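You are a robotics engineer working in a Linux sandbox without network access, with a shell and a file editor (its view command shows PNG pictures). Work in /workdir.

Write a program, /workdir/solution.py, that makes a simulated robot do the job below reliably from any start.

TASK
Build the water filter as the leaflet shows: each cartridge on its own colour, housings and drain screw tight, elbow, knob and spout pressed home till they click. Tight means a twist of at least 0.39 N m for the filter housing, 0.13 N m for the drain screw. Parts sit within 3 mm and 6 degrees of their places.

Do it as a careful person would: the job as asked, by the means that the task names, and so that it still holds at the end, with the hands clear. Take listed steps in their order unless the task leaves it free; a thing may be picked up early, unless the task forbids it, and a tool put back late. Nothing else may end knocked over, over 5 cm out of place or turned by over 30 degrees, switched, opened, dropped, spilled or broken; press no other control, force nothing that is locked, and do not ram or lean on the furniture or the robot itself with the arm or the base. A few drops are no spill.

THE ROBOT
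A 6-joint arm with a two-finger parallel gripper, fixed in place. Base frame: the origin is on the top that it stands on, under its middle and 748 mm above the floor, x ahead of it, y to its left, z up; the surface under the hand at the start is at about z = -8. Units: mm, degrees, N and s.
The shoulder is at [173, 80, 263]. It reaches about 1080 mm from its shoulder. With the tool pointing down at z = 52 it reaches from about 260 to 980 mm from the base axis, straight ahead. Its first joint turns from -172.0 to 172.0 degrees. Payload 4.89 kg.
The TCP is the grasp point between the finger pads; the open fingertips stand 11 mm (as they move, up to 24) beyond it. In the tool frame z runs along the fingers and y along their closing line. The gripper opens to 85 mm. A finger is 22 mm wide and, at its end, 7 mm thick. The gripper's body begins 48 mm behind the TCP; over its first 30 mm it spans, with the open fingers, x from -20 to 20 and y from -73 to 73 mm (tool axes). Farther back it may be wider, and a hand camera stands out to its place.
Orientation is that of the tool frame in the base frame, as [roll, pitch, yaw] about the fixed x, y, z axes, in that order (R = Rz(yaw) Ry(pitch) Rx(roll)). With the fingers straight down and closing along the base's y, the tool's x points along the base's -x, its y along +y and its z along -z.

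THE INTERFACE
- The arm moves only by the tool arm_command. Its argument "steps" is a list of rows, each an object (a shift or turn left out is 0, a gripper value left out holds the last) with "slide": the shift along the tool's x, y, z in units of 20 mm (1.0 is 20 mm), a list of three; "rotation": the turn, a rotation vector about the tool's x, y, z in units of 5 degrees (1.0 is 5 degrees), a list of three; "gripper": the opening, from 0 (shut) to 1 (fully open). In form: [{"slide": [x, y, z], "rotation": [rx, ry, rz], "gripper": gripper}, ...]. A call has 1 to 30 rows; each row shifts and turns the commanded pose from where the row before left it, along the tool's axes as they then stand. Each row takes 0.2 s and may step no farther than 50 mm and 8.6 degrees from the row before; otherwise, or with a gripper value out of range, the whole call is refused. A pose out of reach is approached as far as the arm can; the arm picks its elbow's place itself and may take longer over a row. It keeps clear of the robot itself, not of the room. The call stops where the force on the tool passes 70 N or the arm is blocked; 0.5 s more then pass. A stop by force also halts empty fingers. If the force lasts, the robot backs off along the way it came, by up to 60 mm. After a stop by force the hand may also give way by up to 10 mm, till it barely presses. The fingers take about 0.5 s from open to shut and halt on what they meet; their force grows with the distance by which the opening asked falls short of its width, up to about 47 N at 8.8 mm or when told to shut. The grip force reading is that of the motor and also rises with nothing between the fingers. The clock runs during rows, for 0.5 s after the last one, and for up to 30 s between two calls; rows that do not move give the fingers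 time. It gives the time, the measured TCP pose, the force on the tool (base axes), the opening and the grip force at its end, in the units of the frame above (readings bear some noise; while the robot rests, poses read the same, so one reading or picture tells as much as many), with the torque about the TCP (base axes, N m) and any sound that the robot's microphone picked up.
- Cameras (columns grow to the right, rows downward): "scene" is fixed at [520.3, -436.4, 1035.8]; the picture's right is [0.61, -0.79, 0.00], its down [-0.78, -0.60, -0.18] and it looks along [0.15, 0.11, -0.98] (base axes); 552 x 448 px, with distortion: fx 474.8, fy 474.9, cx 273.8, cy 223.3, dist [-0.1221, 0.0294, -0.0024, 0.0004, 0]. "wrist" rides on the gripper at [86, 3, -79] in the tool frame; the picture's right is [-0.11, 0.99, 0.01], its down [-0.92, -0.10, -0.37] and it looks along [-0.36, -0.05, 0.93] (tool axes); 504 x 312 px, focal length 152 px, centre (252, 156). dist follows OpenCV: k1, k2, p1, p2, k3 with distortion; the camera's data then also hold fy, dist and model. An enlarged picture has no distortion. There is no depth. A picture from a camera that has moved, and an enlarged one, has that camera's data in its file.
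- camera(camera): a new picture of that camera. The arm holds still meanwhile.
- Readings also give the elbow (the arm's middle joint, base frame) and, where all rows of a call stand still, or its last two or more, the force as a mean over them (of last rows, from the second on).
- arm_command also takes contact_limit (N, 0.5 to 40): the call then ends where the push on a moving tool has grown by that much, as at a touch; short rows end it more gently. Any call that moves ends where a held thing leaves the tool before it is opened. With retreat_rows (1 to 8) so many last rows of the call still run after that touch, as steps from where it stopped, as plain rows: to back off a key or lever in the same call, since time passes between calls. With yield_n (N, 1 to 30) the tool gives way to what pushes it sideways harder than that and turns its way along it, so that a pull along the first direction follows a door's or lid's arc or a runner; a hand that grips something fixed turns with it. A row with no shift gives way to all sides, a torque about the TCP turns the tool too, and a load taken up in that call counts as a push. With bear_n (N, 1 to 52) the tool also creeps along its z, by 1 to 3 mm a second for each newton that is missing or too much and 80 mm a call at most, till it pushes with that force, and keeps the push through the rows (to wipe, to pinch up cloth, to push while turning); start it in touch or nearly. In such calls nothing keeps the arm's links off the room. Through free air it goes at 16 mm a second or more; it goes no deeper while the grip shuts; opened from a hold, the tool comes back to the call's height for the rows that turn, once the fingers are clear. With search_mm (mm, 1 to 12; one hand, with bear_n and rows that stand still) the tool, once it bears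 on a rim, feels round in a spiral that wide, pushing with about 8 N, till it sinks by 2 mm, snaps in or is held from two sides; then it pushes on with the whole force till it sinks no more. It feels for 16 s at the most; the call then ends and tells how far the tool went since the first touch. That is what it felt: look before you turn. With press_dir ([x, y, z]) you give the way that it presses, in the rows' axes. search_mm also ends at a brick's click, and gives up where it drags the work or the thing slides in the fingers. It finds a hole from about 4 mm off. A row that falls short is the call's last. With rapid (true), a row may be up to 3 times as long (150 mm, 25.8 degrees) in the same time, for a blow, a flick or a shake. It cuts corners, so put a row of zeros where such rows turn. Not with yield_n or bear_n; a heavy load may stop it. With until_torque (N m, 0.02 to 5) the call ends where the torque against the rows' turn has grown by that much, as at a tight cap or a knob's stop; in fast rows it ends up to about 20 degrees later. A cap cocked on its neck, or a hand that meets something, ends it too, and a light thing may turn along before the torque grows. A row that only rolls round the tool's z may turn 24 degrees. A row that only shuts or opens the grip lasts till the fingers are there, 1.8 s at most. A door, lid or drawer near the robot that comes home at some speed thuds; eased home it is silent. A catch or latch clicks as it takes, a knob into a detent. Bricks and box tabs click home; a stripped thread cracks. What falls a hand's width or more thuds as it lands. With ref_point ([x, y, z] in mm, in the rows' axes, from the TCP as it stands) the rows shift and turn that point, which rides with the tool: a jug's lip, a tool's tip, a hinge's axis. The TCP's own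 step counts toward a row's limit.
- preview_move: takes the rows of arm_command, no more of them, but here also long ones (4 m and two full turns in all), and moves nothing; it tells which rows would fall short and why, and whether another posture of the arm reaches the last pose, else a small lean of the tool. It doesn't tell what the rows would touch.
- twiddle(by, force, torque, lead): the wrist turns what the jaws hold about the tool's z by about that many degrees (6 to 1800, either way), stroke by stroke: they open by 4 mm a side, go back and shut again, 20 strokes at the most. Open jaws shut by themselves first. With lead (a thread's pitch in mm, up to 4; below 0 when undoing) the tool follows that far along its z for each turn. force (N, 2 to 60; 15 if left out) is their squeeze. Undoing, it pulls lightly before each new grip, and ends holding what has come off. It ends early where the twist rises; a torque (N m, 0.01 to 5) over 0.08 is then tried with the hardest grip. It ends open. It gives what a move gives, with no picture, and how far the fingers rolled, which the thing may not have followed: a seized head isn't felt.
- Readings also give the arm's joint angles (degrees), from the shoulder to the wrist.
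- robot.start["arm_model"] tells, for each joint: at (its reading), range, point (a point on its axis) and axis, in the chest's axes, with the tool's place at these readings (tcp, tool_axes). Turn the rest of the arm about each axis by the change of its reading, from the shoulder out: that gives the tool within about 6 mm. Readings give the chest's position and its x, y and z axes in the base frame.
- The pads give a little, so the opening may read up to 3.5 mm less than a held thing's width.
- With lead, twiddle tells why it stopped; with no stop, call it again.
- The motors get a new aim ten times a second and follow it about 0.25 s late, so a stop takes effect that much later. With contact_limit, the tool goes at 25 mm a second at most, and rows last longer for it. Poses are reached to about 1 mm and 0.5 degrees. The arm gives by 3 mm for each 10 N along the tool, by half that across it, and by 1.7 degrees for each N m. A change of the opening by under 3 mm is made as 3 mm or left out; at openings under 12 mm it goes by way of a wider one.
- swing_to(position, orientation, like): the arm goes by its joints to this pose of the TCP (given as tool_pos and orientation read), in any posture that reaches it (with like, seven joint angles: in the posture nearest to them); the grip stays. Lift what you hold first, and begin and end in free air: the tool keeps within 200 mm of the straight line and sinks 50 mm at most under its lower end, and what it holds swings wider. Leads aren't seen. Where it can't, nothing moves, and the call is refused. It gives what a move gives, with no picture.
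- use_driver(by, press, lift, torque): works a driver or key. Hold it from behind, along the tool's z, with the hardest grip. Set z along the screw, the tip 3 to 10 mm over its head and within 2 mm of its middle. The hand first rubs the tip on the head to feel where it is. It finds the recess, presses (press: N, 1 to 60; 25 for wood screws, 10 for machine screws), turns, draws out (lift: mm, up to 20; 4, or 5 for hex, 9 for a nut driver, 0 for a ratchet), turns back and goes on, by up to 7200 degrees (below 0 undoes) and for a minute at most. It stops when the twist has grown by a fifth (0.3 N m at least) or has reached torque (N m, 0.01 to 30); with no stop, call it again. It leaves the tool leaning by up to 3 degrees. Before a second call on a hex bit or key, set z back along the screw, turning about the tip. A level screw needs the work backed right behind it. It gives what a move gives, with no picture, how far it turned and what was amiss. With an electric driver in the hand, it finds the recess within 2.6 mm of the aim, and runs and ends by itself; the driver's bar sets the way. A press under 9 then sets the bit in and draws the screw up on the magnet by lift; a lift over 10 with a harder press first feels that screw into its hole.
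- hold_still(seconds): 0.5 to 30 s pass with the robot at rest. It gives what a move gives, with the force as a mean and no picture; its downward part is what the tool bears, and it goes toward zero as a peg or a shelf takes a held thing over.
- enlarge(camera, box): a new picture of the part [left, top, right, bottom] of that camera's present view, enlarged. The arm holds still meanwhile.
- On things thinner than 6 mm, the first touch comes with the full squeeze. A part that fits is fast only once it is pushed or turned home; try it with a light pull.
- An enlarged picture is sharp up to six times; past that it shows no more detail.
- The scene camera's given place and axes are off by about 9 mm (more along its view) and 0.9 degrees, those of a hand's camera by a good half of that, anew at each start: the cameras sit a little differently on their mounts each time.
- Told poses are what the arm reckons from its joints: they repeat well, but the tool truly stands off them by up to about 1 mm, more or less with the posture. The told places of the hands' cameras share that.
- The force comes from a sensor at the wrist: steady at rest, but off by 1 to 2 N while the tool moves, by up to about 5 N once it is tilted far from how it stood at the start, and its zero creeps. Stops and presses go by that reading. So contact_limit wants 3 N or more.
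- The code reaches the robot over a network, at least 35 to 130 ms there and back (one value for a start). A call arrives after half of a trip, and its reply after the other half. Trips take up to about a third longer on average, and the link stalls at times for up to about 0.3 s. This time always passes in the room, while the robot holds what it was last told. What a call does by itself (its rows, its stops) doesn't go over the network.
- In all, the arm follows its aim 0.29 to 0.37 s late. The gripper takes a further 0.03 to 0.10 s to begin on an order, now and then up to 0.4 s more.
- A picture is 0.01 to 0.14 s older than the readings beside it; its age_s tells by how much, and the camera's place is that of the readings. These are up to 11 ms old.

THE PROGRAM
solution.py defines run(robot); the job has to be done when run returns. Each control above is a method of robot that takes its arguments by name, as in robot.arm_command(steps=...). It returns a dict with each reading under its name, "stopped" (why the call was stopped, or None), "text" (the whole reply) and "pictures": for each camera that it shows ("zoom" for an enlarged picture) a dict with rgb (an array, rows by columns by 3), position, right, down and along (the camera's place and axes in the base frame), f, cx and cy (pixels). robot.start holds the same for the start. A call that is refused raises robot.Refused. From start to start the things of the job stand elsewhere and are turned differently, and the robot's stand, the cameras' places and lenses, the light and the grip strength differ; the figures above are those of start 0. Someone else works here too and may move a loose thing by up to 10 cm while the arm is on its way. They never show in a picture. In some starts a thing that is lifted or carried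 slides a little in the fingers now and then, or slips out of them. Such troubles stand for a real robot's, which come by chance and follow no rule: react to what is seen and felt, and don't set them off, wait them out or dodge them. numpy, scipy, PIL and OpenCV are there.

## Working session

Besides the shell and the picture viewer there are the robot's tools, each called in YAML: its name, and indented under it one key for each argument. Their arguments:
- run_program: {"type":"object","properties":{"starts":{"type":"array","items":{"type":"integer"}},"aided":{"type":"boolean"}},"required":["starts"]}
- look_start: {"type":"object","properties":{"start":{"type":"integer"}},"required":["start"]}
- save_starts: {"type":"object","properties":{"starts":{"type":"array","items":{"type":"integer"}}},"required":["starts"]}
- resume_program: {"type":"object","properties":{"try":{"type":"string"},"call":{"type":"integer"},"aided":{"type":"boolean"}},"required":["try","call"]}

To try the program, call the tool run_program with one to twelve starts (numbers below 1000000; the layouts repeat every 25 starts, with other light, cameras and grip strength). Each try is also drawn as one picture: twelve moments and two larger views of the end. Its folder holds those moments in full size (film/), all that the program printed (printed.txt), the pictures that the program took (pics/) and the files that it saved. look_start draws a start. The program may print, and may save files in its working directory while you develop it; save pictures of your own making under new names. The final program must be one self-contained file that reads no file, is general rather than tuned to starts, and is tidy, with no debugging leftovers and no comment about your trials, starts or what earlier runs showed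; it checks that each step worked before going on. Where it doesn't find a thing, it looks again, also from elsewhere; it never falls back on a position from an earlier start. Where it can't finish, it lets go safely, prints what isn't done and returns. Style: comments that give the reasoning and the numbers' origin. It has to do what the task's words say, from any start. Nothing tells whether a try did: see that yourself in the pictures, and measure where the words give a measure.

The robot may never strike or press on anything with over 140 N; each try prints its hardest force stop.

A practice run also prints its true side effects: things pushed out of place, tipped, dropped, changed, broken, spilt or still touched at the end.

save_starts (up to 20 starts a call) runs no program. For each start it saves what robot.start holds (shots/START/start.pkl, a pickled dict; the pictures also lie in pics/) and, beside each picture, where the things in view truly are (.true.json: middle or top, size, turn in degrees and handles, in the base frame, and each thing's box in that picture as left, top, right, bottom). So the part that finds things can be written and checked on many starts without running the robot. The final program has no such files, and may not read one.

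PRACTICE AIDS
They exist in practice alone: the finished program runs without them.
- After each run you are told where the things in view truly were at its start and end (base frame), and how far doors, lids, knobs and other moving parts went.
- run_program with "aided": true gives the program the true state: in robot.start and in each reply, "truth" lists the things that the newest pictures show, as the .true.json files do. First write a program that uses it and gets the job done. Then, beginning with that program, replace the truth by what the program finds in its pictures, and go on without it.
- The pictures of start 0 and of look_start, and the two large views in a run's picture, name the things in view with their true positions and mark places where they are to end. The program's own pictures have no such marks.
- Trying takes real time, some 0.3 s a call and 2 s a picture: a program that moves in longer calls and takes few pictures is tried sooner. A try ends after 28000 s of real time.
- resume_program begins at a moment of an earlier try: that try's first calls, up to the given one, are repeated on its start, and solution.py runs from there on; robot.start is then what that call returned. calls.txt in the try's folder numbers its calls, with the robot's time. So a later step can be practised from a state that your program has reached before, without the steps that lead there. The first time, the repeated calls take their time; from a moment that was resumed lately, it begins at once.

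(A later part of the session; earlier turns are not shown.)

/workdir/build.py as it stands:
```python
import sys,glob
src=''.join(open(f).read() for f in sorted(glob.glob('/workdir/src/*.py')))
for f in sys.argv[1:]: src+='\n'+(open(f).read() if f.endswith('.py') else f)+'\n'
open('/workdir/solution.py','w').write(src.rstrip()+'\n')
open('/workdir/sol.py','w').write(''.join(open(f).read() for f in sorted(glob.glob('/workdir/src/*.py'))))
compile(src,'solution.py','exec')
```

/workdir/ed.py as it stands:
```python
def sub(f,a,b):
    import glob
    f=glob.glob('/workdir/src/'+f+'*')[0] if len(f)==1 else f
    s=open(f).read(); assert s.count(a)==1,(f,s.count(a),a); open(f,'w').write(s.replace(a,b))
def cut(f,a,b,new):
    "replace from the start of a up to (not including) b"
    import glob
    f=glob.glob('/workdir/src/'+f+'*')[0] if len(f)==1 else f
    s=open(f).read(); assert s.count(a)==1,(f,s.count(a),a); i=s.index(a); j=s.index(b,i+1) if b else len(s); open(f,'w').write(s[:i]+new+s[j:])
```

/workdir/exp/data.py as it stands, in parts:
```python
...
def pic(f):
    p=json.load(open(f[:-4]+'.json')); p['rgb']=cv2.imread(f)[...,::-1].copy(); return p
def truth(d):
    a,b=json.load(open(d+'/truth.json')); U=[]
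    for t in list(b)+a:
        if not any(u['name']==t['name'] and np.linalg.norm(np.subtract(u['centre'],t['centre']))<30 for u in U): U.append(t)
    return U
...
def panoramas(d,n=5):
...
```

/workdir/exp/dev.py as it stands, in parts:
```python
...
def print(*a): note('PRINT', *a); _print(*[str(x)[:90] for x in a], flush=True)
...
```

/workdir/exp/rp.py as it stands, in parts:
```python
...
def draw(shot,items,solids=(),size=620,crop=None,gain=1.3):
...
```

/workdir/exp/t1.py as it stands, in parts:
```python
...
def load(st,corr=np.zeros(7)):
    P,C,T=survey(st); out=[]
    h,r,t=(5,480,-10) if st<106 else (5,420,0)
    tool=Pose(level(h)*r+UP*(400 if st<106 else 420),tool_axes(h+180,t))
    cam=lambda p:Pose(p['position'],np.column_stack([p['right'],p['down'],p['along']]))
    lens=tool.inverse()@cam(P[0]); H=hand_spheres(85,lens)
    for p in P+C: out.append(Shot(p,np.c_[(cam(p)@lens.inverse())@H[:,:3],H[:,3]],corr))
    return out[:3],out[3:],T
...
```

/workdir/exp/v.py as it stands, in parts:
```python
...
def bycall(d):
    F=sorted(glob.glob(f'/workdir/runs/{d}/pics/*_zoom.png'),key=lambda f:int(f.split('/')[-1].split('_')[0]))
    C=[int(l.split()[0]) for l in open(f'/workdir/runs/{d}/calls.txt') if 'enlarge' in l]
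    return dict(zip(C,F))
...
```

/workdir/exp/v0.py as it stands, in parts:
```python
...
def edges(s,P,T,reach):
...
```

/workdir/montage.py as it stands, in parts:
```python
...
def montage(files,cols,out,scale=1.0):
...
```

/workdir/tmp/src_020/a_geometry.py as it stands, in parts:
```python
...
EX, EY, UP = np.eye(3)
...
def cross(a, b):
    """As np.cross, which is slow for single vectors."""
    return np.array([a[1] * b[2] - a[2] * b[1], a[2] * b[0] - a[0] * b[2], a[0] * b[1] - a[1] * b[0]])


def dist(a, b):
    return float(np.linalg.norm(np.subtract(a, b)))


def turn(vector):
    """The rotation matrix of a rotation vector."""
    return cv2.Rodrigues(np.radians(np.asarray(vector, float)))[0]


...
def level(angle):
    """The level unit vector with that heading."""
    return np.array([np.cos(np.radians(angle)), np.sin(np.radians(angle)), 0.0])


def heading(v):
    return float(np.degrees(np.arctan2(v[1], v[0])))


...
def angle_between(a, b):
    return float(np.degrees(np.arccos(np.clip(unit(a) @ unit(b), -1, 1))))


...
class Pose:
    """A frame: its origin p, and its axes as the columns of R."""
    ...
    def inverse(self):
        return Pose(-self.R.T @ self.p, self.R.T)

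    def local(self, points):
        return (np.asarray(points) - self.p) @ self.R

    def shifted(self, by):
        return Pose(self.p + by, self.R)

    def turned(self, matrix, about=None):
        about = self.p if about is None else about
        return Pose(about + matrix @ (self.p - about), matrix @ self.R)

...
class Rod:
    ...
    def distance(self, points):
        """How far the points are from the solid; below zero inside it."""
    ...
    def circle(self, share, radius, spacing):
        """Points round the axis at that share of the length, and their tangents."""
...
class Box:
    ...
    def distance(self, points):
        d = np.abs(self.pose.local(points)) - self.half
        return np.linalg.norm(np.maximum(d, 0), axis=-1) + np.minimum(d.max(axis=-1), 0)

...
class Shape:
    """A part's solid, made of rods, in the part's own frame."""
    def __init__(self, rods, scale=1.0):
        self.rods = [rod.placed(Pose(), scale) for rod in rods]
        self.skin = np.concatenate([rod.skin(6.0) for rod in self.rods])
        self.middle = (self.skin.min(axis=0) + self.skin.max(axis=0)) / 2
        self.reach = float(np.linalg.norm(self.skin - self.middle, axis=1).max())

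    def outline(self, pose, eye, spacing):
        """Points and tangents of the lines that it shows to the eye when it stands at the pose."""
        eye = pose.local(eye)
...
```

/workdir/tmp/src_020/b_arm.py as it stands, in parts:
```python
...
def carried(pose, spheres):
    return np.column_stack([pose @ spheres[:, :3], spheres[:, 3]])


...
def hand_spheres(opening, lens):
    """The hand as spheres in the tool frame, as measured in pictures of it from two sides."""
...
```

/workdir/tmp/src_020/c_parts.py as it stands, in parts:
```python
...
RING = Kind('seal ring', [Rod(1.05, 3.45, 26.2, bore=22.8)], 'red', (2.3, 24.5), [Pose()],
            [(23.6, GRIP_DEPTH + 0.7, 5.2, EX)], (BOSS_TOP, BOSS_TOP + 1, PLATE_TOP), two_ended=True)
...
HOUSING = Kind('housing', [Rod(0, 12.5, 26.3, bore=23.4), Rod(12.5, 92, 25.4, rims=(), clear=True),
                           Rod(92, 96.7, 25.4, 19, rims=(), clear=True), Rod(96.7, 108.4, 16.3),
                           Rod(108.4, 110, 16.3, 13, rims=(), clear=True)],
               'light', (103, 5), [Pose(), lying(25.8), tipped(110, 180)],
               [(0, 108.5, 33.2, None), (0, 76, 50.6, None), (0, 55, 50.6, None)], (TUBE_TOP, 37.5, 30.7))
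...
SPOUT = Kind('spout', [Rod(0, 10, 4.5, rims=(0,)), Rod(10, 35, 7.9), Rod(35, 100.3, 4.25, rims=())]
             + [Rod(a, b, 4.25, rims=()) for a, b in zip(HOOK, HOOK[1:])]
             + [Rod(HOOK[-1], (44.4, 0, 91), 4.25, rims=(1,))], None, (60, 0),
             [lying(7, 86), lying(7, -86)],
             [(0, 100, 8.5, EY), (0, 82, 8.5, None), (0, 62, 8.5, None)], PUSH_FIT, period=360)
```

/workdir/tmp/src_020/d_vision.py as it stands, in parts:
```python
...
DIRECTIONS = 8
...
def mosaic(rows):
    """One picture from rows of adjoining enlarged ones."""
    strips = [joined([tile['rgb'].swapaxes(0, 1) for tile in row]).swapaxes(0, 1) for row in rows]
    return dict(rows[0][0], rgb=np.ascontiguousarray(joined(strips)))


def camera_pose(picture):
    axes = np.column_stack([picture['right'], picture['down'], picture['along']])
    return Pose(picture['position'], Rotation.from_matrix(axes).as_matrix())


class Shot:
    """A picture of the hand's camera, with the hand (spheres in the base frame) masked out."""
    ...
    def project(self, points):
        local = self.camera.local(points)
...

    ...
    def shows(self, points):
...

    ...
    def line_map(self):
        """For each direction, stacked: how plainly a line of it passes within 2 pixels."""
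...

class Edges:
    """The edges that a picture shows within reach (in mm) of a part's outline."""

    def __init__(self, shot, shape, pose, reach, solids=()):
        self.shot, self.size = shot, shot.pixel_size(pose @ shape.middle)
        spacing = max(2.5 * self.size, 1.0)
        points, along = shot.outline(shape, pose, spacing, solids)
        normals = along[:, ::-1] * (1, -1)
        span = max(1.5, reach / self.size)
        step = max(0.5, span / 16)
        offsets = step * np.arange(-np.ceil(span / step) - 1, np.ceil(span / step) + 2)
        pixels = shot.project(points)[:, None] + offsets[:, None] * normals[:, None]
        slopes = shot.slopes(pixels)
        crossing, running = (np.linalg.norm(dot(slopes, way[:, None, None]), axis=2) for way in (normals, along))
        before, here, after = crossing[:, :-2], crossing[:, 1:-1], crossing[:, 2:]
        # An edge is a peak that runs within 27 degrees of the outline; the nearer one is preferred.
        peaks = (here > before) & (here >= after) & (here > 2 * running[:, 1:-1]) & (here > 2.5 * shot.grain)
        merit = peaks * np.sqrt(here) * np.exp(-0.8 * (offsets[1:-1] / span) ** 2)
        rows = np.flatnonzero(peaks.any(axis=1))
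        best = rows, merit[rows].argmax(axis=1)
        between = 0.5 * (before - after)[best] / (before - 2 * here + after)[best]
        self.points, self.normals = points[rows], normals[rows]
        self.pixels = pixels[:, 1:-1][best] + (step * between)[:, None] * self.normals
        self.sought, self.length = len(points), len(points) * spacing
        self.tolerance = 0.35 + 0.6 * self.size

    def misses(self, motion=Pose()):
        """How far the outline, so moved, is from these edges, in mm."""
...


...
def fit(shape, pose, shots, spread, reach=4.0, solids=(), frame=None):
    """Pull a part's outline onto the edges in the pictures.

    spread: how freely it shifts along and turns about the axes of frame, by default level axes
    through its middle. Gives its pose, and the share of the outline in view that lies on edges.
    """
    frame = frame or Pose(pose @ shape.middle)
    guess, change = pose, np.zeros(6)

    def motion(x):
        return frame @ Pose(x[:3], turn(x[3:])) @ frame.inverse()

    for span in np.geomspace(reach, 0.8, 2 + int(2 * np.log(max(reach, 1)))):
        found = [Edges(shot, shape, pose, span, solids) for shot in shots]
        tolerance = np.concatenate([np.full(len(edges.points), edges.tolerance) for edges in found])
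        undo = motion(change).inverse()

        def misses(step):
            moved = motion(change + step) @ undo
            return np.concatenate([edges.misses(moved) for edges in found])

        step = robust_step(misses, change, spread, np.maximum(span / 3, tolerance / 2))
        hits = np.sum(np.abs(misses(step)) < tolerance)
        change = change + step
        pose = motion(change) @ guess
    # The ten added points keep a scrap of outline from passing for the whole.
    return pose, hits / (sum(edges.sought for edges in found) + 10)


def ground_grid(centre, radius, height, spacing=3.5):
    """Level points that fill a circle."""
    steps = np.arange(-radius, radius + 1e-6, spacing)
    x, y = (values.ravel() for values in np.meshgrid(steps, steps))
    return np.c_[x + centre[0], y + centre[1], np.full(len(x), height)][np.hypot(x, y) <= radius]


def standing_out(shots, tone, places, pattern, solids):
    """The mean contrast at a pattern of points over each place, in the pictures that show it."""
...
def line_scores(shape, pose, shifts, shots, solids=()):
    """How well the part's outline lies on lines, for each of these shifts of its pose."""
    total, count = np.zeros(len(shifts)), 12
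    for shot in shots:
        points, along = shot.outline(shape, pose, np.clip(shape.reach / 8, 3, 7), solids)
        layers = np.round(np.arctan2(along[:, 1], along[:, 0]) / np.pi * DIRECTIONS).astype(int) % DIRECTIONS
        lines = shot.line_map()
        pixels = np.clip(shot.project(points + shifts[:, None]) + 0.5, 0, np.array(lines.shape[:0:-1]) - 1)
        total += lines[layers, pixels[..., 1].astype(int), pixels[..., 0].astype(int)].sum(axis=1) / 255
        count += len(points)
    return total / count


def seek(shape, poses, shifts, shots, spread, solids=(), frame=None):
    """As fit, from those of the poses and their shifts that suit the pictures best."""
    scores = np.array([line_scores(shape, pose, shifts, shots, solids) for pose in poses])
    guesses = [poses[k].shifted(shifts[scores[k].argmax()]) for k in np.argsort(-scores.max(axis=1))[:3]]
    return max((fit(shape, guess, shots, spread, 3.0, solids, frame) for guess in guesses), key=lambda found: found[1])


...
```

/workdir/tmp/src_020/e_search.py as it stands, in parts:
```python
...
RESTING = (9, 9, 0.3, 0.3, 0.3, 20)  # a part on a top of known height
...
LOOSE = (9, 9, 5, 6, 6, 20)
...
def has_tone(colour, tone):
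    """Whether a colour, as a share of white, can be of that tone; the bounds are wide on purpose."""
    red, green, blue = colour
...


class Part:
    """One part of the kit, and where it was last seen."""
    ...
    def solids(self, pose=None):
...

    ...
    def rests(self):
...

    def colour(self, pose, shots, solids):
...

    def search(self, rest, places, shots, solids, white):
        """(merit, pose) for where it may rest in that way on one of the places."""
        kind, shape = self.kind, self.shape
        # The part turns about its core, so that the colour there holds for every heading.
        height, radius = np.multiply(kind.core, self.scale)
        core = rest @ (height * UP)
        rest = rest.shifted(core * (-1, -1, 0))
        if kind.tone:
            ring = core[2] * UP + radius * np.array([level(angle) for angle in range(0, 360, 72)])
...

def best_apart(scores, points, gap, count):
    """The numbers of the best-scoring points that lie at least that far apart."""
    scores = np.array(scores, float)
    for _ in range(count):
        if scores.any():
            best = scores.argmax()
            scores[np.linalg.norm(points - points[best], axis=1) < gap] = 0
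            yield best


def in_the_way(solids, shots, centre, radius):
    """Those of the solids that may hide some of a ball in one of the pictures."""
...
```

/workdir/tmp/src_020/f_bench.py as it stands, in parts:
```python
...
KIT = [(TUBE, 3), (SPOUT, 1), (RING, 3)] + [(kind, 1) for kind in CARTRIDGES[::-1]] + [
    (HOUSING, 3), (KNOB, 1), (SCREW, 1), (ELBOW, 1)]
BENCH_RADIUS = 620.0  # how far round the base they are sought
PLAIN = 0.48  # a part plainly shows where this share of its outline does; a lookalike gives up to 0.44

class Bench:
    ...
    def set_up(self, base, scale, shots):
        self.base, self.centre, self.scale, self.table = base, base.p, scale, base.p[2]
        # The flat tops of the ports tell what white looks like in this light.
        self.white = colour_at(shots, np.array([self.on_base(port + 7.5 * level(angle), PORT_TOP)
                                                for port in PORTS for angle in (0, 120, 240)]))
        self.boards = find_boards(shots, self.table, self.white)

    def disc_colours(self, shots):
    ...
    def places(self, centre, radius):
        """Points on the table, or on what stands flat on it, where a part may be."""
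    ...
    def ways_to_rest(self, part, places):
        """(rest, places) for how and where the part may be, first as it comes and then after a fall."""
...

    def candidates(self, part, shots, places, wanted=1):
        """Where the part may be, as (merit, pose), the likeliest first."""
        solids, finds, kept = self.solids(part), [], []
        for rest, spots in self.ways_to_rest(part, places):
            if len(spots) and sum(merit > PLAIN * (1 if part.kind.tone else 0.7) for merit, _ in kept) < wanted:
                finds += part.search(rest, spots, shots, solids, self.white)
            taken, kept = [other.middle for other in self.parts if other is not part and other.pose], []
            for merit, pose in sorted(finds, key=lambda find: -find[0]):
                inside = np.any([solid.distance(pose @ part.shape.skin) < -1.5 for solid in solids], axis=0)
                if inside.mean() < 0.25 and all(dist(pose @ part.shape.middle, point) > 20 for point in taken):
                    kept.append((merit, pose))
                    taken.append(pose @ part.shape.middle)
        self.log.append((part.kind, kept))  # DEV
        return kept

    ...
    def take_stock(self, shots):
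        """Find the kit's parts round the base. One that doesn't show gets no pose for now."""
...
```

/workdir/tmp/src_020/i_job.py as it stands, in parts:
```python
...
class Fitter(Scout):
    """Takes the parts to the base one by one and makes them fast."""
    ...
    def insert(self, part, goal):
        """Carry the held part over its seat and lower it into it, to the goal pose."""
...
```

```bash
cd /workdir; export OMP_NUM_THREADS=1 OPENBLAS_NUM_THREADS=1; cat > exp/t2.py <<'E'
import sys,time; sys.path+=['.','exp']
from data import *
import warnings; warnings.simplefilter('ignore')
NAME={'seal ring':'ring','core tube':'tube','white cartridge':'sediment','black cartridge':'carbon','orange cartridge':'resin','housing':'housing','drain screw':'screw','knob':'knob','elbow':'elbow','spout':'spout'}
SETS=['016_start20%d'%i for i in range(4)]+['017_start2%02d'%i for i in (4,5,6,7,8,9,10,11,14,15,17,22)]
def one(d):
    P,B,s=panoramas('runs/'+d); t=time.time(); T=truth('runs/'+d) if os.path.exists('runs/'+d+'/truth.json') else []
    b=Bench(); b.set_up(B,s,P); b.log=[]; b.take_stock(P)
    line='%s %.0fs'%(d[-3:],time.time()-t)+' rack '+' '.join('%.2f'%m for m in b.rack_merit[:1])
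    for kind,F in b.log:
        sh=Shape(kind.rods,s); TT=[x['centre'] for x in T if NAME[kind.name] in x['name']]; n=dict(KIT)[kind]
        line+='|'+NAME[kind.name][:3]+' '+' '.join('%d%s'%(100*f[0],'' if len(TT)<n or min([dist(f[1]@sh.middle,c) for c in TT]+[99])<9 else 'X' if i<n else 'x') for i,f in enumerate(F[:n+1]))+' MISS'*(len(F)<n)
    b.log=[]; pickle.dump(b,open('tmp/bench%s.pkl'%d.split('start')[1],'wb'))
    return line
if __name__=='__main__':
    from multiprocessing import Pool
    cv2.setNumThreads(1)
    for l in Pool(2).imap(one,sys.argv[1:] or SETS): print(l,flush=True)
E
python3 build.py exp/dev.py; time python3 exp/t2.py
```

```text
200 37s rack 0.46|tub 51 49 47 24x|spo 53 20|rin 79 79 72|res 77 16x|car 89|sed 80 21x|hou 64 61 52 25x|kno 61|scr 62 22x|elb 56 40x
201 29s rack 0.53|tub 61 58 54 30x|spo 54 15x|rin 80 79 79|res 90 17x|car 92 19x|sed 73 22x|hou 60 58 55 23x|kno 66|scr 69 34x|elb 55 36x
202 34s rack 0.55|tub 57 54 54 41x|spo 61 21|rin 86 83 79|res 87 16x|car 87|sed 86 26x|hou 71 63 59 23x|kno 48 29x|scr 82 22x|elb 52 28x
203 29s rack 0.51|tub 62 56 50 28x|spo 45 16|rin 90 86 85|res 73 21x|car 90|sed 80 19x|hou 55 54 53 28x|kno 54 13x|scr 70 26x|elb 53 29x
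204 53s rack 0.46|tub 55 47 44 28|spo 59 19|rin 78 76 74|res 83 18|car 90|sed 76 19|hou 53 53 49 25|kno 63 20|scr 69 24|elb 37 36
205 29s rack 0.50|tub 56 50 50 37|spo 51 17|rin 79 77 77|res 91 22|car 83|sed 81 23|hou 66 60 56 22|kno 59 27|scr 79 21|elb 51 34
206 33s rack 0.56|tub 58 57 56 41x|spo 56 23|rin 88 86 86|res 89|car 85|sed 72 23x|hou 64 61 59 24x|kno 65 31x|scr 60 28x|elb 58 31x
207 31s rack 0.56|tub 64 63 58 24x|spo 63 21|rin 87 86 83|res 89 22x|car 90|sed 84 25x|hou 64 61 33X 30|kno 69 29x|scr 78 40x|elb 56 36x
208 27s rack 0.50|tub 59 53 45 32|spo 46 18|rin 81 80 75|res 90 14|car 88|sed 72 22|hou 61 60 58 26|kno 66|scr 72 31|elb 55 31
209 30s rack 0.50|tub 55 51 51 31|spo 57 14|rin 80 79 76|res 93 18|car 90|sed 75 22|hou 60 54 37 28|kno 69 24|scr 56 31|elb 54 27
210 48s rack 0.52|tub 59 53 52 38|spo 59 17|rin 81 79 77|res 90 22|car 90|sed 85 17|hou 61 58 48 21|kno 58 27|scr 58 33|elb 39 37
211 32s rack 0.53|tub 59 56 52 33|spo 51 19|rin 87 84 83|res 92 23|car 89|sed 64 19|hou 64 59 23 22|kno 65 24|scr 77 26|elb 51 33
214 57s rack 0.54|tub 65 57 46 27|spo 52 18|rin 80 78 71|res 92 20|car 88|sed 73 22|hou 52 52 24 23|kno 48|scr 67 21|elb 41 31
215 34s rack 0.53|tub 65 58 55 32|spo 57 16|rin 83 83 81|res 86 12|car 83|sed 62 18|hou 59 57 35 25|kno 61 15|scr 67 29|elb 56 30
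217 28s rack 0.57|tub 65 63 50 26|spo 50 26|rin 73 72 66|res 92 22|car 92 18|sed 82 25|hou 57 53 50 26|kno 56 22|scr 61 42|elb 48 37
222 40s rack 0.57|tub 64 60 53 27|spo 59 25|rin 83 83 83|res 90 24|car 87|sed 80 21|hou 63 55 53 23|kno 43 34|scr 63 28|elb 57 38
real	5m11.269s
user	9m44.801s
sys	0m0.884s
```

```bash
cd /workdir; export OMP_NUM_THREADS=1 OPENBLAS_NUM_THREADS=1; cat > exp/w3.py <<'E'
import sys; sys.path+=['.','exp']
from rp import *
ims=[]
for d in sys.argv[2:]:
    S,B,s=panoramas('runs/'+d); b=pickle.load(open('tmp/bench%s.pkl'%d.split('start')[1],'rb')); H=[p for p in b.parts if sys.argv[1] in p.kind.name and p.pose]
    c=H[-1].middle; sh=min([x for x in S if x.shows(c)],key=lambda x:dist(x.eye,c)); print(d,[int(x.shows(c)) for x in S],c)
    ims.append(draw(sh,[(p.shape,p.pose) for p in H],crop=ground_grid(c,float(os.environ.get('R',170)),0,20),size=420))
cv2.imwrite('tmp/m1.png',montage(ims,3))
E
cat montage.py | head -12; python3 exp/w3.py housing 017_start2{07,09,11,14,15}
```

```text
import sys,cv2,numpy as np
def montage(files,cols,out,scale=1.0):
    ims=[cv2.imread(f) if isinstance(f,str) else f for f in files]
    ims=[cv2.resize(i,None,fx=scale,fy=scale,interpolation=cv2.INTER_CUBIC if scale>1 else cv2.INTER_AREA) for i in ims]
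    h=max(i.shape[0] for i in ims);w=max(i.shape[1] for i in ims)
    rows=(len(ims)+cols-1)//cols
    M=np.zeros((rows*h,cols*w,3),np.uint8)
    for k,i in enumerate(ims):
        M[k//cols*h:k//cols*h+i.shape[0],k%cols*w:k%cols*w+i.shape[1]]=i
        if isinstance(files[k],str): cv2.putText(M,files[k][-34:],(k%cols*w+3,k//cols*h+12),0,0.4,(0,255,255),1)
    cv2.imwrite(out,M)
if __name__=='__main__':
017_start207 [1, 1, 1, 0, 1] [ 652.9 -136.2   85.4]
017_start209 [1, 1, 0, 0, 1] [597.6  45.   16.9]
017_start211 [1, 1, 0, 0, 0] [442.3 234.9  58.7]
017_start214 [1, 1, 0, 0, 1] [405.1 163.3  57.1]
017_start215 [0, 0, 0, 0, 1] [ 293.4 -213.    20.2]Traceback (most recent call last):
  File "/workdir/exp/w3.py", line 8, in <module>
    cv2.imwrite('tmp/m1.png',montage(ims,3))
                             ~~~~~~~^^^^^^^
TypeError: montage() missing 1 required positional argument: 'out'
```

View /workdir/tmp/m1.png

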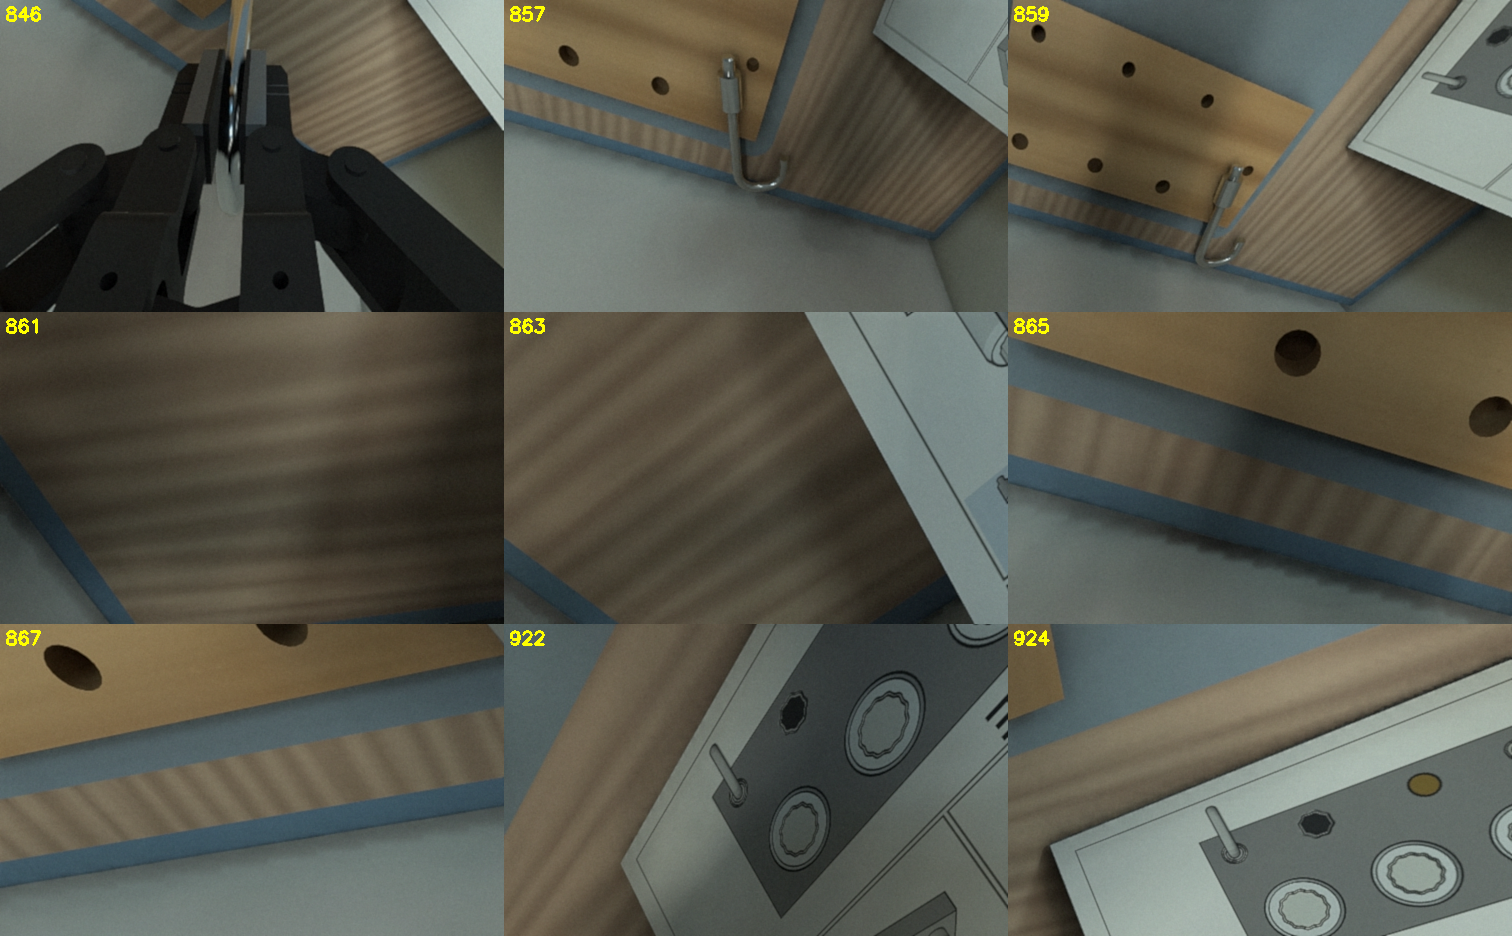

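```bash
cd /workdir; export OMP_NUM_THREADS=1 OPENBLAS_NUM_THREADS=1; rm -f tmp/m1.png; python3 - <<'E'
from ed import *
sub('exp/w3.py',"cv2.imwrite('tmp/m1.png',montage(ims,3))","montage(ims,3,'tmp/m1.png')")
sub('exp/w3.py',"c=H[-1].middle;","c=H[-1].middle if len(H)==1 else B.p+np.array([-190,110,0]);")
E
R=260 python3 exp/w3.py housing 017_start2{07,09,11,14,15}
```

```text
017_start207 [1, 1, 0, 0, 1] [485.2  -8.5  -9.3]
017_start209 [1, 1, 0, 0, 1] [ 447.6 -166.3  -10.7]
017_start211 [1, 1, 0, 0, 1] [564.7 -95.3  -7.6]
017_start214 [1, 1, 0, 0, 1] [ 477.9 -126.3   -7.4]
017_start215 [1, 1, 0, 0, 1] [ 444.9 -164.6   -9.6]
```

View /workdir/tmp/m1.png

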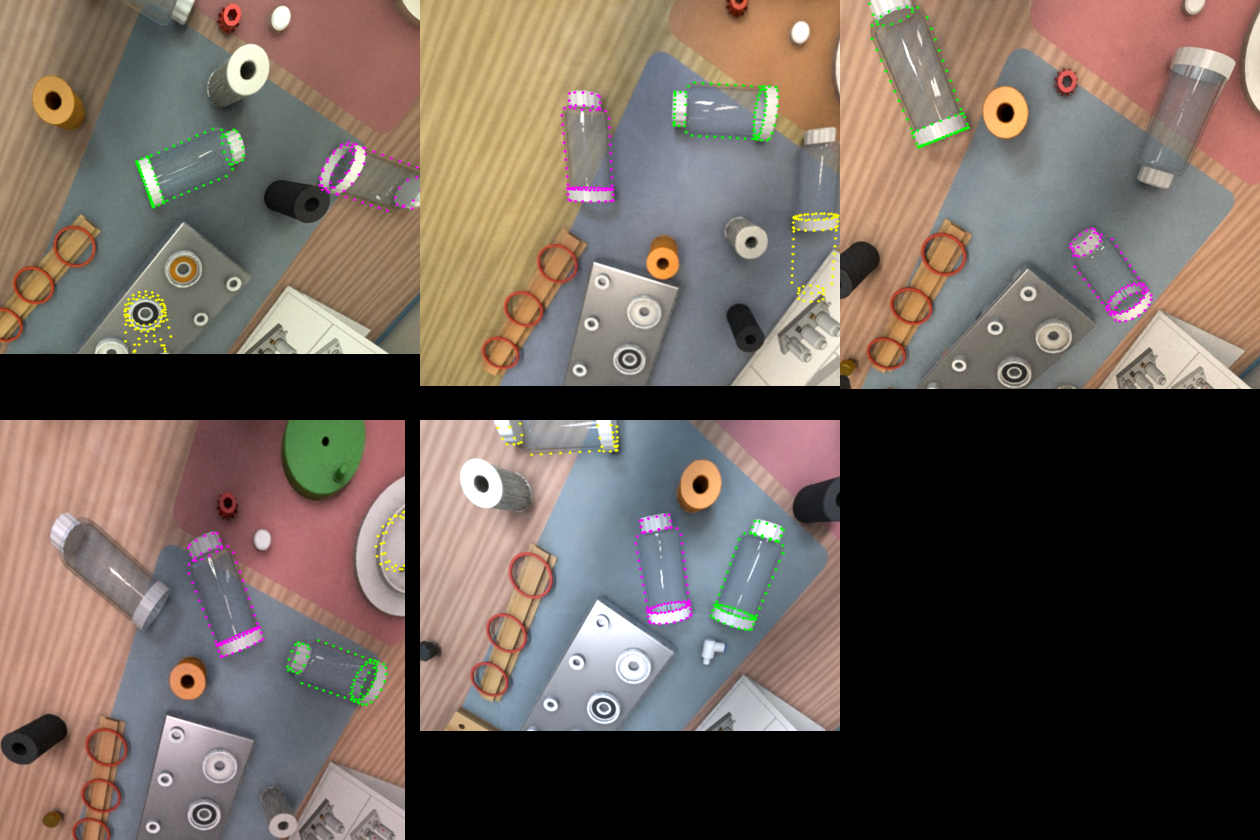

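```bash
cd /workdir; export OMP_NUM_THREADS=1 OPENBLAS_NUM_THREADS=1; cat > exp/w4.py <<'E'
import sys,time; sys.path+=['.','exp']
from rp import *
for d in sys.argv[1:]:
    S,B,s=panoramas('runs/'+d); b=pickle.load(open('tmp/bench%s.pkl'%d.split('start')[1],'rb'))
    b.parts=[p for p in b.parts if p.kind.name not in('housing','knob','drain screw','elbow')]; part=Part(HOUSING,s); solids=b.solids(); places=b.places(B.p,620)
    rest=part.rests()[1]; core=rest@(103*s*UP); rest=rest.shifted(core*(-1,-1,0)); ring=core[2]*UP+5*s*np.array([level(a) for a in range(0,360,72)])
    c=standing_out(S,'light',places,ring,solids); seeds=list(best_apart(c,places,24,300)); shape=part.shape
    wide=standing_out(S,'light',places,core[2]*UP+30*s*np.array([level(a) for a in range(0,360,30)]),solids); s2=list(best_apart(np.maximum(c-wide,0),places,24,300))
    G=[]; t=time.time()
    for r,seed in enumerate(seeds):
        patch=places[np.linalg.norm(places-places[seed],axis=1)<16]; m=patch.mean(0); poses=[Pose(m,turn(UP*y))@rest for y in np.arange(0,360,3.7)]
        near=in_the_way(solids,S,m,2*shape.reach+20)
        ends=np.array([p@shape.rods[0].circle(0.4,0.9*shape.rods[0].radii[0],15)[0] for p in poses]); cc=standing_out(S,'light',ends.reshape(-1,3),np.zeros((1,3)),near)
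        poses=[poses[k] for k in np.argsort(-cc.reshape(len(poses),-1).mean(1))[:24]]
        sc=np.array([line_scores(shape,p,patch-m,S,near) for p in poses]); k,j=np.unravel_index(sc.argmax(),sc.shape); G.append((sc.max(),r,k,poses[k].shifted(patch[j]-m),patch[j]))
    print(d,'%.0fs'%(time.time()-t))
    sc=[g[0] for g in G]
    for i in best_apart(sc,np.array([g[3].p for g in G]),15,4):
        g=G[i]; r2=[n for n,k in enumerate(s2) if dist(places[k],g[4])<15][:1]
        print('   line %.2f seed rank %d (c %.2f) blob rank %s yaw rank %d fit %.2f'%(g[0],g[1],c[seeds[g[1]]],r2,g[2],fit(shape,g[3],S,RESTING,4.,solids)[1]),(part.colour(g[3],S,solids)/b.white*100).round())
E
python3 exp/w4.py 017_start2{07,09} > tmp/a.txt & python3 exp/w4.py 017_start2{11,14}; wait; cat tmp/a.txt
```

```text
017_start211 45s
   line 0.83 seed rank 93 (c 172.60) blob rank [2] yaw rank 4 fit 0.64 [78. 78. 80.]
   line 0.83 seed rank 6 (c 251.53) blob rank [0] yaw rank 0 fit 0.59 [69. 71. 74.]
   line 0.81 seed rank 46 (c 203.07) blob rank [4] yaw rank 0 fit 0.62 [72. 71. 72.]
   line 0.63 seed rank 23 (c 224.13) blob rank [3] yaw rank 7 fit 0.33 [76. 73. 74.]
017_start214 47s
   line 0.85 seed rank 19 (c 236.13) blob rank [0] yaw rank 0 fit 0.52 [60. 61. 62.]
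   line 0.85 seed rank 47 (c 213.27) blob rank [2] yaw rank 0 fit 0.53 [65. 65. 64.]
   line 0.83 seed rank 28 (c 227.53) blob rank [1] yaw rank 0 fit 0.53 [65. 61. 59.]
   line 0.67 seed rank 35 (c 221.40) blob rank [3] yaw rank 12 fit 0.28 [62. 59. 61.]
017_start207 41s
   line 0.86 seed rank 7 (c 238.87) blob rank [0] yaw rank 2 fit 0.64 [75. 77. 78.]
   line 0.86 seed rank 32 (c 201.07) blob rank [1] yaw rank 3 fit 0.62 [68. 67. 67.]
   line 0.78 seed rank 19 (c 218.90) blob rank [2] yaw rank 2 fit 0.51 [70. 70. 70.]
   line 0.64 seed rank 86 (c 168.87) blob rank [73] yaw rank 0 fit 0.24 [57. 50. 46.]
017_start209 41s
   line 0.84 seed rank 109 (c 160.27) blob rank [4] yaw rank 3 fit 0.60 [76. 74. 73.]
   line 0.81 seed rank 0 (c 255.00) blob rank [2] yaw rank 1 fit 0.55 [79. 78. 78.]
   line 0.77 seed rank 1 (c 255.00) blob rank [1] yaw rank 18 fit 0.50 [70. 69. 68.]
   line 0.63 seed rank 188 (c 119.07) blob rank [172] yaw rank 6 fit 0.37 [58. 58. 57.]
```

```bash
cd /workdir; export OMP_NUM_THREADS=1 OPENBLAS_NUM_THREADS=1; python3 - <<'E'
from ed import *
sub('a',"""        self.reach = float(np.linalg.norm(self.skin - self.middle, axis=1).max())

    def outline""","""        self.reach = float(np.linalg.norm(self.skin - self.middle, axis=1).max())
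        self.longest = np.eye(3)[np.ptp(self.skin, axis=0).argmax()]

    def outline""")
sub('d','''class Edges:
''','''def emphasis(along):
    """Each outline point's direction as a number, and its weight.

    Rare directions count for more: straight lines are everywhere, and it is ends and bends that tell a part.
    """
    numbers = np.round(np.arctan2(along[:, 1], along[:, 0]) / np.pi * DIRECTIONS).astype(int) % DIRECTIONS
    weights = np.bincount(numbers)[numbers] ** -0.5
    return numbers, weights * len(weights) / max(weights.sum(), 1e-9)


class Edges:
''')
sub('d',"""        self.sought, self.length = len(points), len(points) * spacing
""","""        # Each point's weight is booked to the half of the part that it is on.
        upper = (pose.local(points) - shape.middle) @ shape.longest > 0
        weights = emphasis(along)[1][:, None] * np.c_[~upper, upper]
        self.weights, self.sought = weights[rows], weights.sum(axis=0)
""")
sub('d',"""        hits = np.sum(np.abs(misses(step)) < tolerance)
""","""        hits = (np.abs(misses(step)) < tolerance) @ np.concatenate([edges.weights for edges in found])
""")
cut('d',"    # The ten added points keep","\n\ndef ground_grid","""    # The added points keep a scrap of outline from passing for the whole, and one half alone won't do.
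    sought = sum(edges.sought for edges in found)
    share = hits.sum() / (sought.sum() + 10)
    return pose, min(share, 1.7 * np.min((hits + 20 * share) / (sought + 20)))
""")
cut('d',"        layers = np.round(np.arctan2(along","        count += len(points)","""        layers, weights = emphasis(along)
        lines = shot.line_map()
        pixels = np.clip(shot.project(points + shifts[:, None]) + 0.5, 0, np.array(lines.shape[:0:-1]) - 1)
        total += lines[layers, pixels[..., 1].astype(int), pixels[..., 0].astype(int)] @ weights / 255
""")
cut('e',"    def search(self, rest","\n\ndef best_apart",'''    def guesses(self, rest, places, shots, solids):
        """The likeliest poses in which it rests in that way on one of the places."""
        kind, shape = self.kind, self.shape
        # The part turns about its core, so that the colour there holds for every heading.
        height, radius = np.multiply(kind.core, self.scale)
        core = rest @ (height * UP)
        rest = rest.shifted(core * (-1, -1, 0))
        if kind.tone:
            inner, outer = (standing_out(shots, kind.tone, places, core[2] * UP + size * spokes(count), solids)
                            for size, count in ((radius, 5), (radius + 26, 9)))
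            patches = [places[np.linalg.norm(places - places[seed], axis=1) < 16]
                       for seed in best_apart(np.maximum(inner - 0.8 * outer, 0), places, 24, 8 + len(places) // 5000)]
        else:
            cells = np.unique(places[:, :2] // 80, axis=0, return_inverse=True)[1].ravel()
            patches = [places[cells == cell] for cell in range(cells.max() + 1)]
        # Headings are tried so closely that no end of the part is off by more than 4 mm.
        sweep = np.linalg.norm((rest @ shape.skin)[:, :2], axis=1).max()
        round_from_above = abs(rest.z[2]) > 0.9 and kind.period < 360
        yaws = [0] if round_from_above else np.arange(0, 360, np.degrees(8 / sweep))
        merits, guesses = [], []
        for patch in patches:
            middle = patch.mean(axis=0)
            poses = [Pose(middle, turn(UP * yaw)) @ rest for yaw in yaws]
            near = in_the_way(solids, shots, middle, 2 * shape.reach + 20)
            if kind.tone and len(poses) > 30:
                # A long part's other end has the same tone, which rules most headings out.
                ends = np.array([pose @ shape.rods[0].circle(0.4, 0.9 * shape.rods[0].radii[0], 15)[0]
                                 for pose in poses])
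                contrast = standing_out(shots, kind.tone, ends.reshape(-1, 3), np.zeros((1, 3)), near)
                poses = [poses[k] for k in np.argsort(-contrast.reshape(len(poses), -1).mean(axis=1))[:24]]
            scores = np.array([line_scores(shape, pose, patch - middle, shots, near) for pose in poses])
            for place in best_apart(scores.max(axis=0), patch, 32, 2):
                merits.append(scores[:, place].max())
                guesses.append(poses[scores[:, place].argmax()].shifted(patch[place] - middle))
        middles = np.reshape([pose @ shape.middle for pose in guesses], (-1, 3))
        return [guesses[best] for best in best_apart(merits, middles, 10, 10)]

    def prop_up(self, pose, shots, solids):
        """The best fit to it where it may lean on something, and so be higher and tilted."""
        shape, middle = self.shape, pose @ self.shape.middle
        tilts = ground_grid((0, 0), 48, 0, 48 / np.ceil(shape.reach / 12))
        shifts = np.concatenate([ground_grid((0, 0), 12 + abs(rise) / 3, rise) for rise in range(-15, 36, 5)])
        poses = [pose.turned(turn(tilt), middle) for tilt in tilts]
        return seek(shape, poses, shifts, shots, LOOSE, in_the_way(solids, shots, middle, shape.reach + 20))

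    def search(self, rest, places, shots, solids, white, propped):
        """(merit, pose) for where it may be on one of the places, at rest in that way or propped up."""
        if propped:
            # In a single view a part that is propped up looks much as it does lying flat.
            finds = [self.prop_up(pose, shots, solids)
                     for shot in shots for pose in self.guesses(rest, places, [shot], ())[:3]]
        else:
            finds = [fit(self.shape, pose, shots, RESTING, 4.0, solids)
                     for pose in self.guesses(rest, places, shots, solids)]
        for pose, share in finds:
            if has_tone(self.colour(pose, shots, solids) / white, self.kind.tone):
                # A single view doesn't tell how high a thing is, so it is easier to deceive.
                yield share * min(0.7 * sum(shot.shows(pose @ self.shape.middle) for shot in shots), 1), pose
''')
sub('a','''def heading(v):''','''def spokes(count):
    return np.array([level(360 * k / count) for k in range(count)])


def heading(v):''')
sub('f',"""        for rest, spots in self.ways_to_rest(part, places):
""","""        for propped, (rest, spots) in itertools.product((False, True)[:1 + thorough], self.ways_to_rest(part, places)):
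""")
sub('f',"self.white)\n            taken","self.white, propped)\n            taken")
sub('f',"places, wanted=1):","places, wanted=1, thorough=False):")
sub('d',"line_scores(shape, pose, shifts, shots, solids) for pose in poses])\n    guesses","line_scores(shape, pose, shifts, shots, solids) for pose in poses])\n    guesses")
E
python3 build.py exp/dev.py; time python3 exp/t2.py
```

```text
200 34s rack 0.40|tub 42 41 41 22x|spo 50 18|rin 79 79 73|res 78 17x|car 88|sed 80 17x|hou 58 54 49 24x|kno 59|scr 60 22x|elb 54 36x
201 27s rack 0.49|tub 52 51 50 28x|spo 55 20x|rin 81 79 79|res 90 15x|car 91|sed 72 16x|hou 55 52 51 21x|kno 65|scr 67 25x|elb 51 23x
202 32s rack 0.49|tub 48 47 46 25x|spo 62 18|rin 86 83 79|res 85 18x|car 87|sed 86 20x|hou 66 60 57 18x|kno 30X 23x|scr 80 23x|elb 48 32x
203 25s rack 0.45|tub 57 53 45 20x|spo 48 19|rin 91 86 85|res 71 19x|car 89|sed 79 18x|hou 50 49 48 19x|kno 54|scr 69 22x|elb 49 28x
204 44s rack 0.45|tub 51 43 27 26|spo 58 17|rin 78 76 74|res 82 22|car 89|sed 77 19|hou 50 49 43 16|kno 62 20|scr 68 24|elb 35 30
205 24s rack 0.46|tub 55 48 47 25|spo 51 15|rin 79 78 77|res 91 20|car 83|sed 82 21|hou 60 57 51 22|kno 57 15|scr 78 27|elb 49 27
206 36s rack 0.47|tub 47 44 44 36x|spo 58 21|rin 88 86 85|res 88 16x|car 84 9x|sed 72 18x|hou 60 57 55 21x|kno 28X 20x|scr 60 34x|elb 52 28x
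207 29s rack 0.53|tub 62 60 57 25x|spo 62 17|rin 87 86 83|res 89 26x|car 90|sed 84 25x|hou 60 60 33 21x|kno 68 17x|scr 77 40x|elb 54 28x
208 26s rack 0.45|tub 51 47 40 26|spo 46 14|rin 81 80 75|res 89|car 87|sed 73 24|hou 57 55 51 20|kno 64|scr 71 39|elb 49 28
209 28s rack 0.46|tub 53 46 45 31|spo 57 35|rin 81 79 76|res 93 17|car 89|sed 75 23|hou 54 49 48 24|kno 68 23|scr 56 30|elb 53 27
210 43s rack 0.50|tub 57 52 50 34|spo 60 15|rin 81 79 78|res 90 15|car 90|sed 87 17|hou 54 52 43 22|kno 57|scr 59 33|elb 40 34
211 30s rack 0.46|tub 53 46 44 29|spo 45 18|rin 87 84 82|res 92 20|car 88|sed 63 20|hou 57 56 56 22|kno 64|scr 76 27|elb 49 33
214 49s rack 0.47|tub 60 50 39 23|spo 48 17|rin 80 78 71|res 92 14|car 86|sed 73 22|hou 50 47 46 23|kno 48 20|scr 65 20|elb 32 31
215 31s rack 0.48|tub 58 54 47 27|spo 57 15|rin 83 83 81|res 86 16|car 82|sed 60 20|hou 55 53 38 22|kno 59 15|scr 66 24|elb 55 30
217 48s rack 0.52|tub 58 57 49 24|spo 52 16|rin 73 73 66|res 92 14|car 92 15|sed 82 24|hou 53 52 47 17|kno 18 14|scr 60 42|elb 45 34
222 41s rack 0.54|tub 59 55 46 23|spo 53 22|rin 83 83 83|res 91 25|car 85|sed 80 20|hou 59 52 51 21|kno 34 21|scr 49 28|elb 53 27
real	4m41.259s
user	8m58.515s
sys	0m0.800s
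```

```bash
cd /workdir; export OMP_NUM_THREADS=1 OPENBLAS_NUM_THREADS=1; python3 - <<'E'
from ed import *
cut('e',"            patches = [places[np.linalg.norm(places - places[seed]","        else:\n            cells","""            # It is sought where the tone is strongest, and where it is most of an island.
            seeds = {tuple(places[seed] // 16): places[seed] for merit in (inner, np.maximum(inner - outer, 0))
                     for seed in best_apart(merit, places, 24, 6 + len(places) // 6000)}
            patches = [places[np.linalg.norm(places - seed, axis=1) < 16] for seed in seeds.values()]
""")
sub('f',"PLAIN = 0.48  # a part plainly shows where this share of its outline does; a lookalike gives up to 0.44","PLAIN = 0.44  # a part plainly shows where this share of its outline does; a lookalike gives up to 0.42")
E
cat >> exp/data.py <<'E'
def shot_at(d,call,opening=85.):
    "the shot that ends with this call, rebuilt from the pictures alone"
    import types; from v import bycall
    st=int(d.split('start')[-1]); lens=Fitter(types.SimpleNamespace(start=pickle.load(open('/workdir/shots/%d/start.pkl'%(st%25),'rb')))).camera.lens
    M=bycall(d); T=[pic(M[call])]
    while call-1 in M and pic(M[call-1])['f']==T[0]['f']: call-=1; T.insert(0,pic(M[call]))
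    n=sum(t['cy']==T[0]['cy'] for t in T); m=mosaic([T[i:i+n] for i in range(0,len(T),n)])
    return Shot(m,carried(camera_pose(m)@lens.inverse(),hand_spheres(opening,lens)),pickle.load(open('/workdir/tmp/cal_%s.pkl'%d,'rb'))[3])
E
python3 build.py exp/dev.py; python3 exp/t2.py 020_start208 020_start202 017_start206 017_start217; cat > exp/w5.py <<'E'
import sys,time; sys.path+=['.','exp']
from rp import *
ims=[]
for d,name,calls,c in [('020_start208','spout',(857,859),(985,-230)),('020_start202','ring',(96,98),(580,-410))]:
    b=pickle.load(open('tmp/bench%s.pkl'%d[-3:],'rb')); S=[shot_at(d,n) for n in calls]
    if name=='spout': b.parts=[p for p in b.parts if p.kind.name=='spout']
    else: b.parts=[p for p in b.parts if name not in p.kind.name]
    part=Part(SPOUT if name=='spout' else RING,b.scale); b.parts=[p for p in b.parts if p.kind.name!=part.kind.name]; t=time.time()
    F=b.candidates(part,S,b.places(c,170),thorough=True,wanted=1+(name=='ring'))
    print('%.0fs'%(time.time()-t),[('%.2f'%m,p@part.shape.middle,round(angle_between(p.z,UP))) for m,p in F[:3]])
    ims+=[draw(s,[(part.shape,p) for m,p in F[:2]],size=504) for s in S]
montage(ims,2,'tmp/m1.png')
E
sed -n 92,102p runs/020_start202/calls.txt | tr '\n' ' '
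```

```text
208 28s rack 0.46|tub 51 48 40 27|spo 44 13|rin 83 78 76|res 90|car 86|sed 74 25|hou 57 56 53 21|kno 69|scr 68 37|elb 50 26
202 38s rack 0.50|tub 48 46 43 21|spo 60 20|rin 85 85 79|res 91 15|car 88|sed 87 23|hou 67 61 57 22|kno 43 31|scr 78 24|elb 47 28
206 31s rack 0.47|tub 47 44 44 36x|spo 58 21|rin 88 86 85|res 88 16x|car 84|sed 72 24x|hou 60 57 55 21x|kno 63 25x|scr 60 34x|elb 52 28x
217 28s rack 0.52|tub 58 57 49 24|spo 52 16|rin 73 73 66|res 92 18|car 92|sed 82 24|hou 53 52 47 17|kno 55|scr 60 42|elb 45 34
92 118.4 s enlarge 93 120.9 s arm_command 94 120.9 s enlarge 95 121.0 s enlarge 96 123.6 s arm_command 97 123.6 s enlarge 98 123.7 s enlarge 99 126.5 s arm_command 100 126.6 s enlarge 101 130.6 s arm_command 102 130.6 s enlarge 
```

```bash
cd /workdir; export OMP_NUM_THREADS=1 OPENBLAS_NUM_THREADS=1; rm -f tmp/m1.png; sed -i 's/(96,98),(580,-410)/(95,98),(555,-405)/' exp/w5.py; python3 exp/w5.py
```

```text
23s [('0.42', array([ 999.9, -256. ,    1.1]), 79), ('0.31', array([1076.1, -236. ,   18.4]), 81), ('0.28', array([1082.9, -221.6,    4.1]), 90)]
4s [('0.87', array([ 552.3, -403.7,    9.6]), 24)]
```

View /workdir/tmp/m1.png

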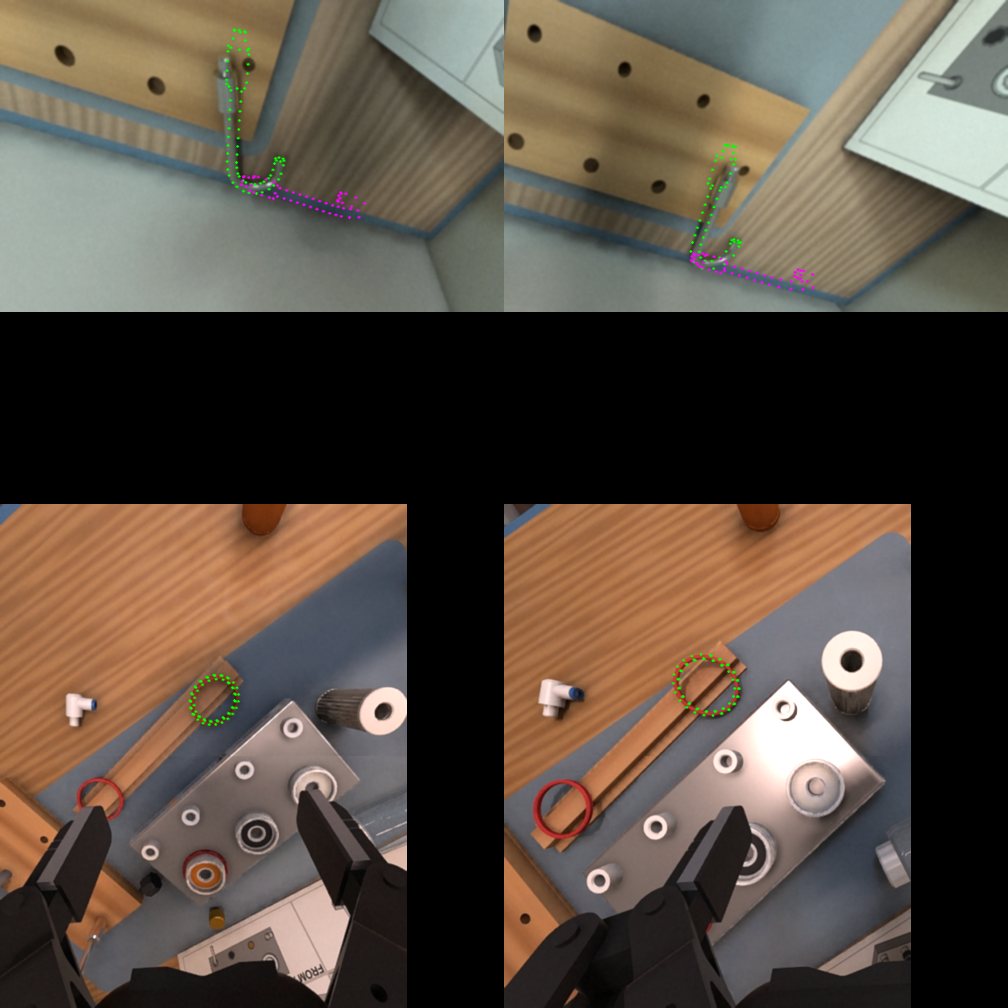

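```bash
cd /workdir; export OMP_NUM_THREADS=1 OPENBLAS_NUM_THREADS=1; rm -f tmp/m1.png; python3 - <<'E'
from ed import *
cut('e',"    def prop_up(","    def search(",'''    def prop_up(self, pose, eye, shots):
        """The best fit among the raised and tilted poses that look much like this one to the eye."""
        shape, middle = self.shape, pose @ self.shape.middle
        sight = (eye - middle) / (eye - middle)[2]
        step = 48 / np.ceil(shape.reach / 12)
        # An end that rises along the sight line moves aside too, which turns the part.
        poses = [pose.turned(turn(tilt + UP * (yaw + cross(tilt, pose.z) * cross(pose.z, sight))), middle)
                 for tilt in ground_grid((0, 0), 48, 0, step) for yaw in (-0.7 * step, 0, 0.7 * step)]
        shifts = np.concatenate([ground_grid(rise * sight, 10.5, rise) for rise in range(-15, 46, 5)])
        return seek(shape, poses, shifts, shots, LOOSE)

''')
sub('e',"self.prop_up(pose, shots, solids)","self.prop_up(pose, shot.eye, shots)")
sub('f',"""                inside = np.any([solid.distance(pose @ part.shape.skin) < -1.5 for solid in solids], axis=0)
                if inside.mean() < 0.25 and all(""","""                # Only an upright part can have its foot in a hole.
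                sunk = np.any([solid.distance(pose @ part.shape.skin) < -2 for solid in solids], axis=0).mean()
                if sunk < 0.07 + 0.18 * (pose.z[2] > 0.9) and all(""")
E
python3 build.py exp/dev.py; python3 exp/w5.py
```

```text
28s [('0.46', array([1000.9, -259.5,   14.1]), 97), ('0.30', array([1014.1, -243.9,    4.2]), 90), ('0.28', array([1082.9, -221.6,    4.1]), 90)]
6s [('0.87', array([ 552.3, -403.7,    9.5]), 24)]
```

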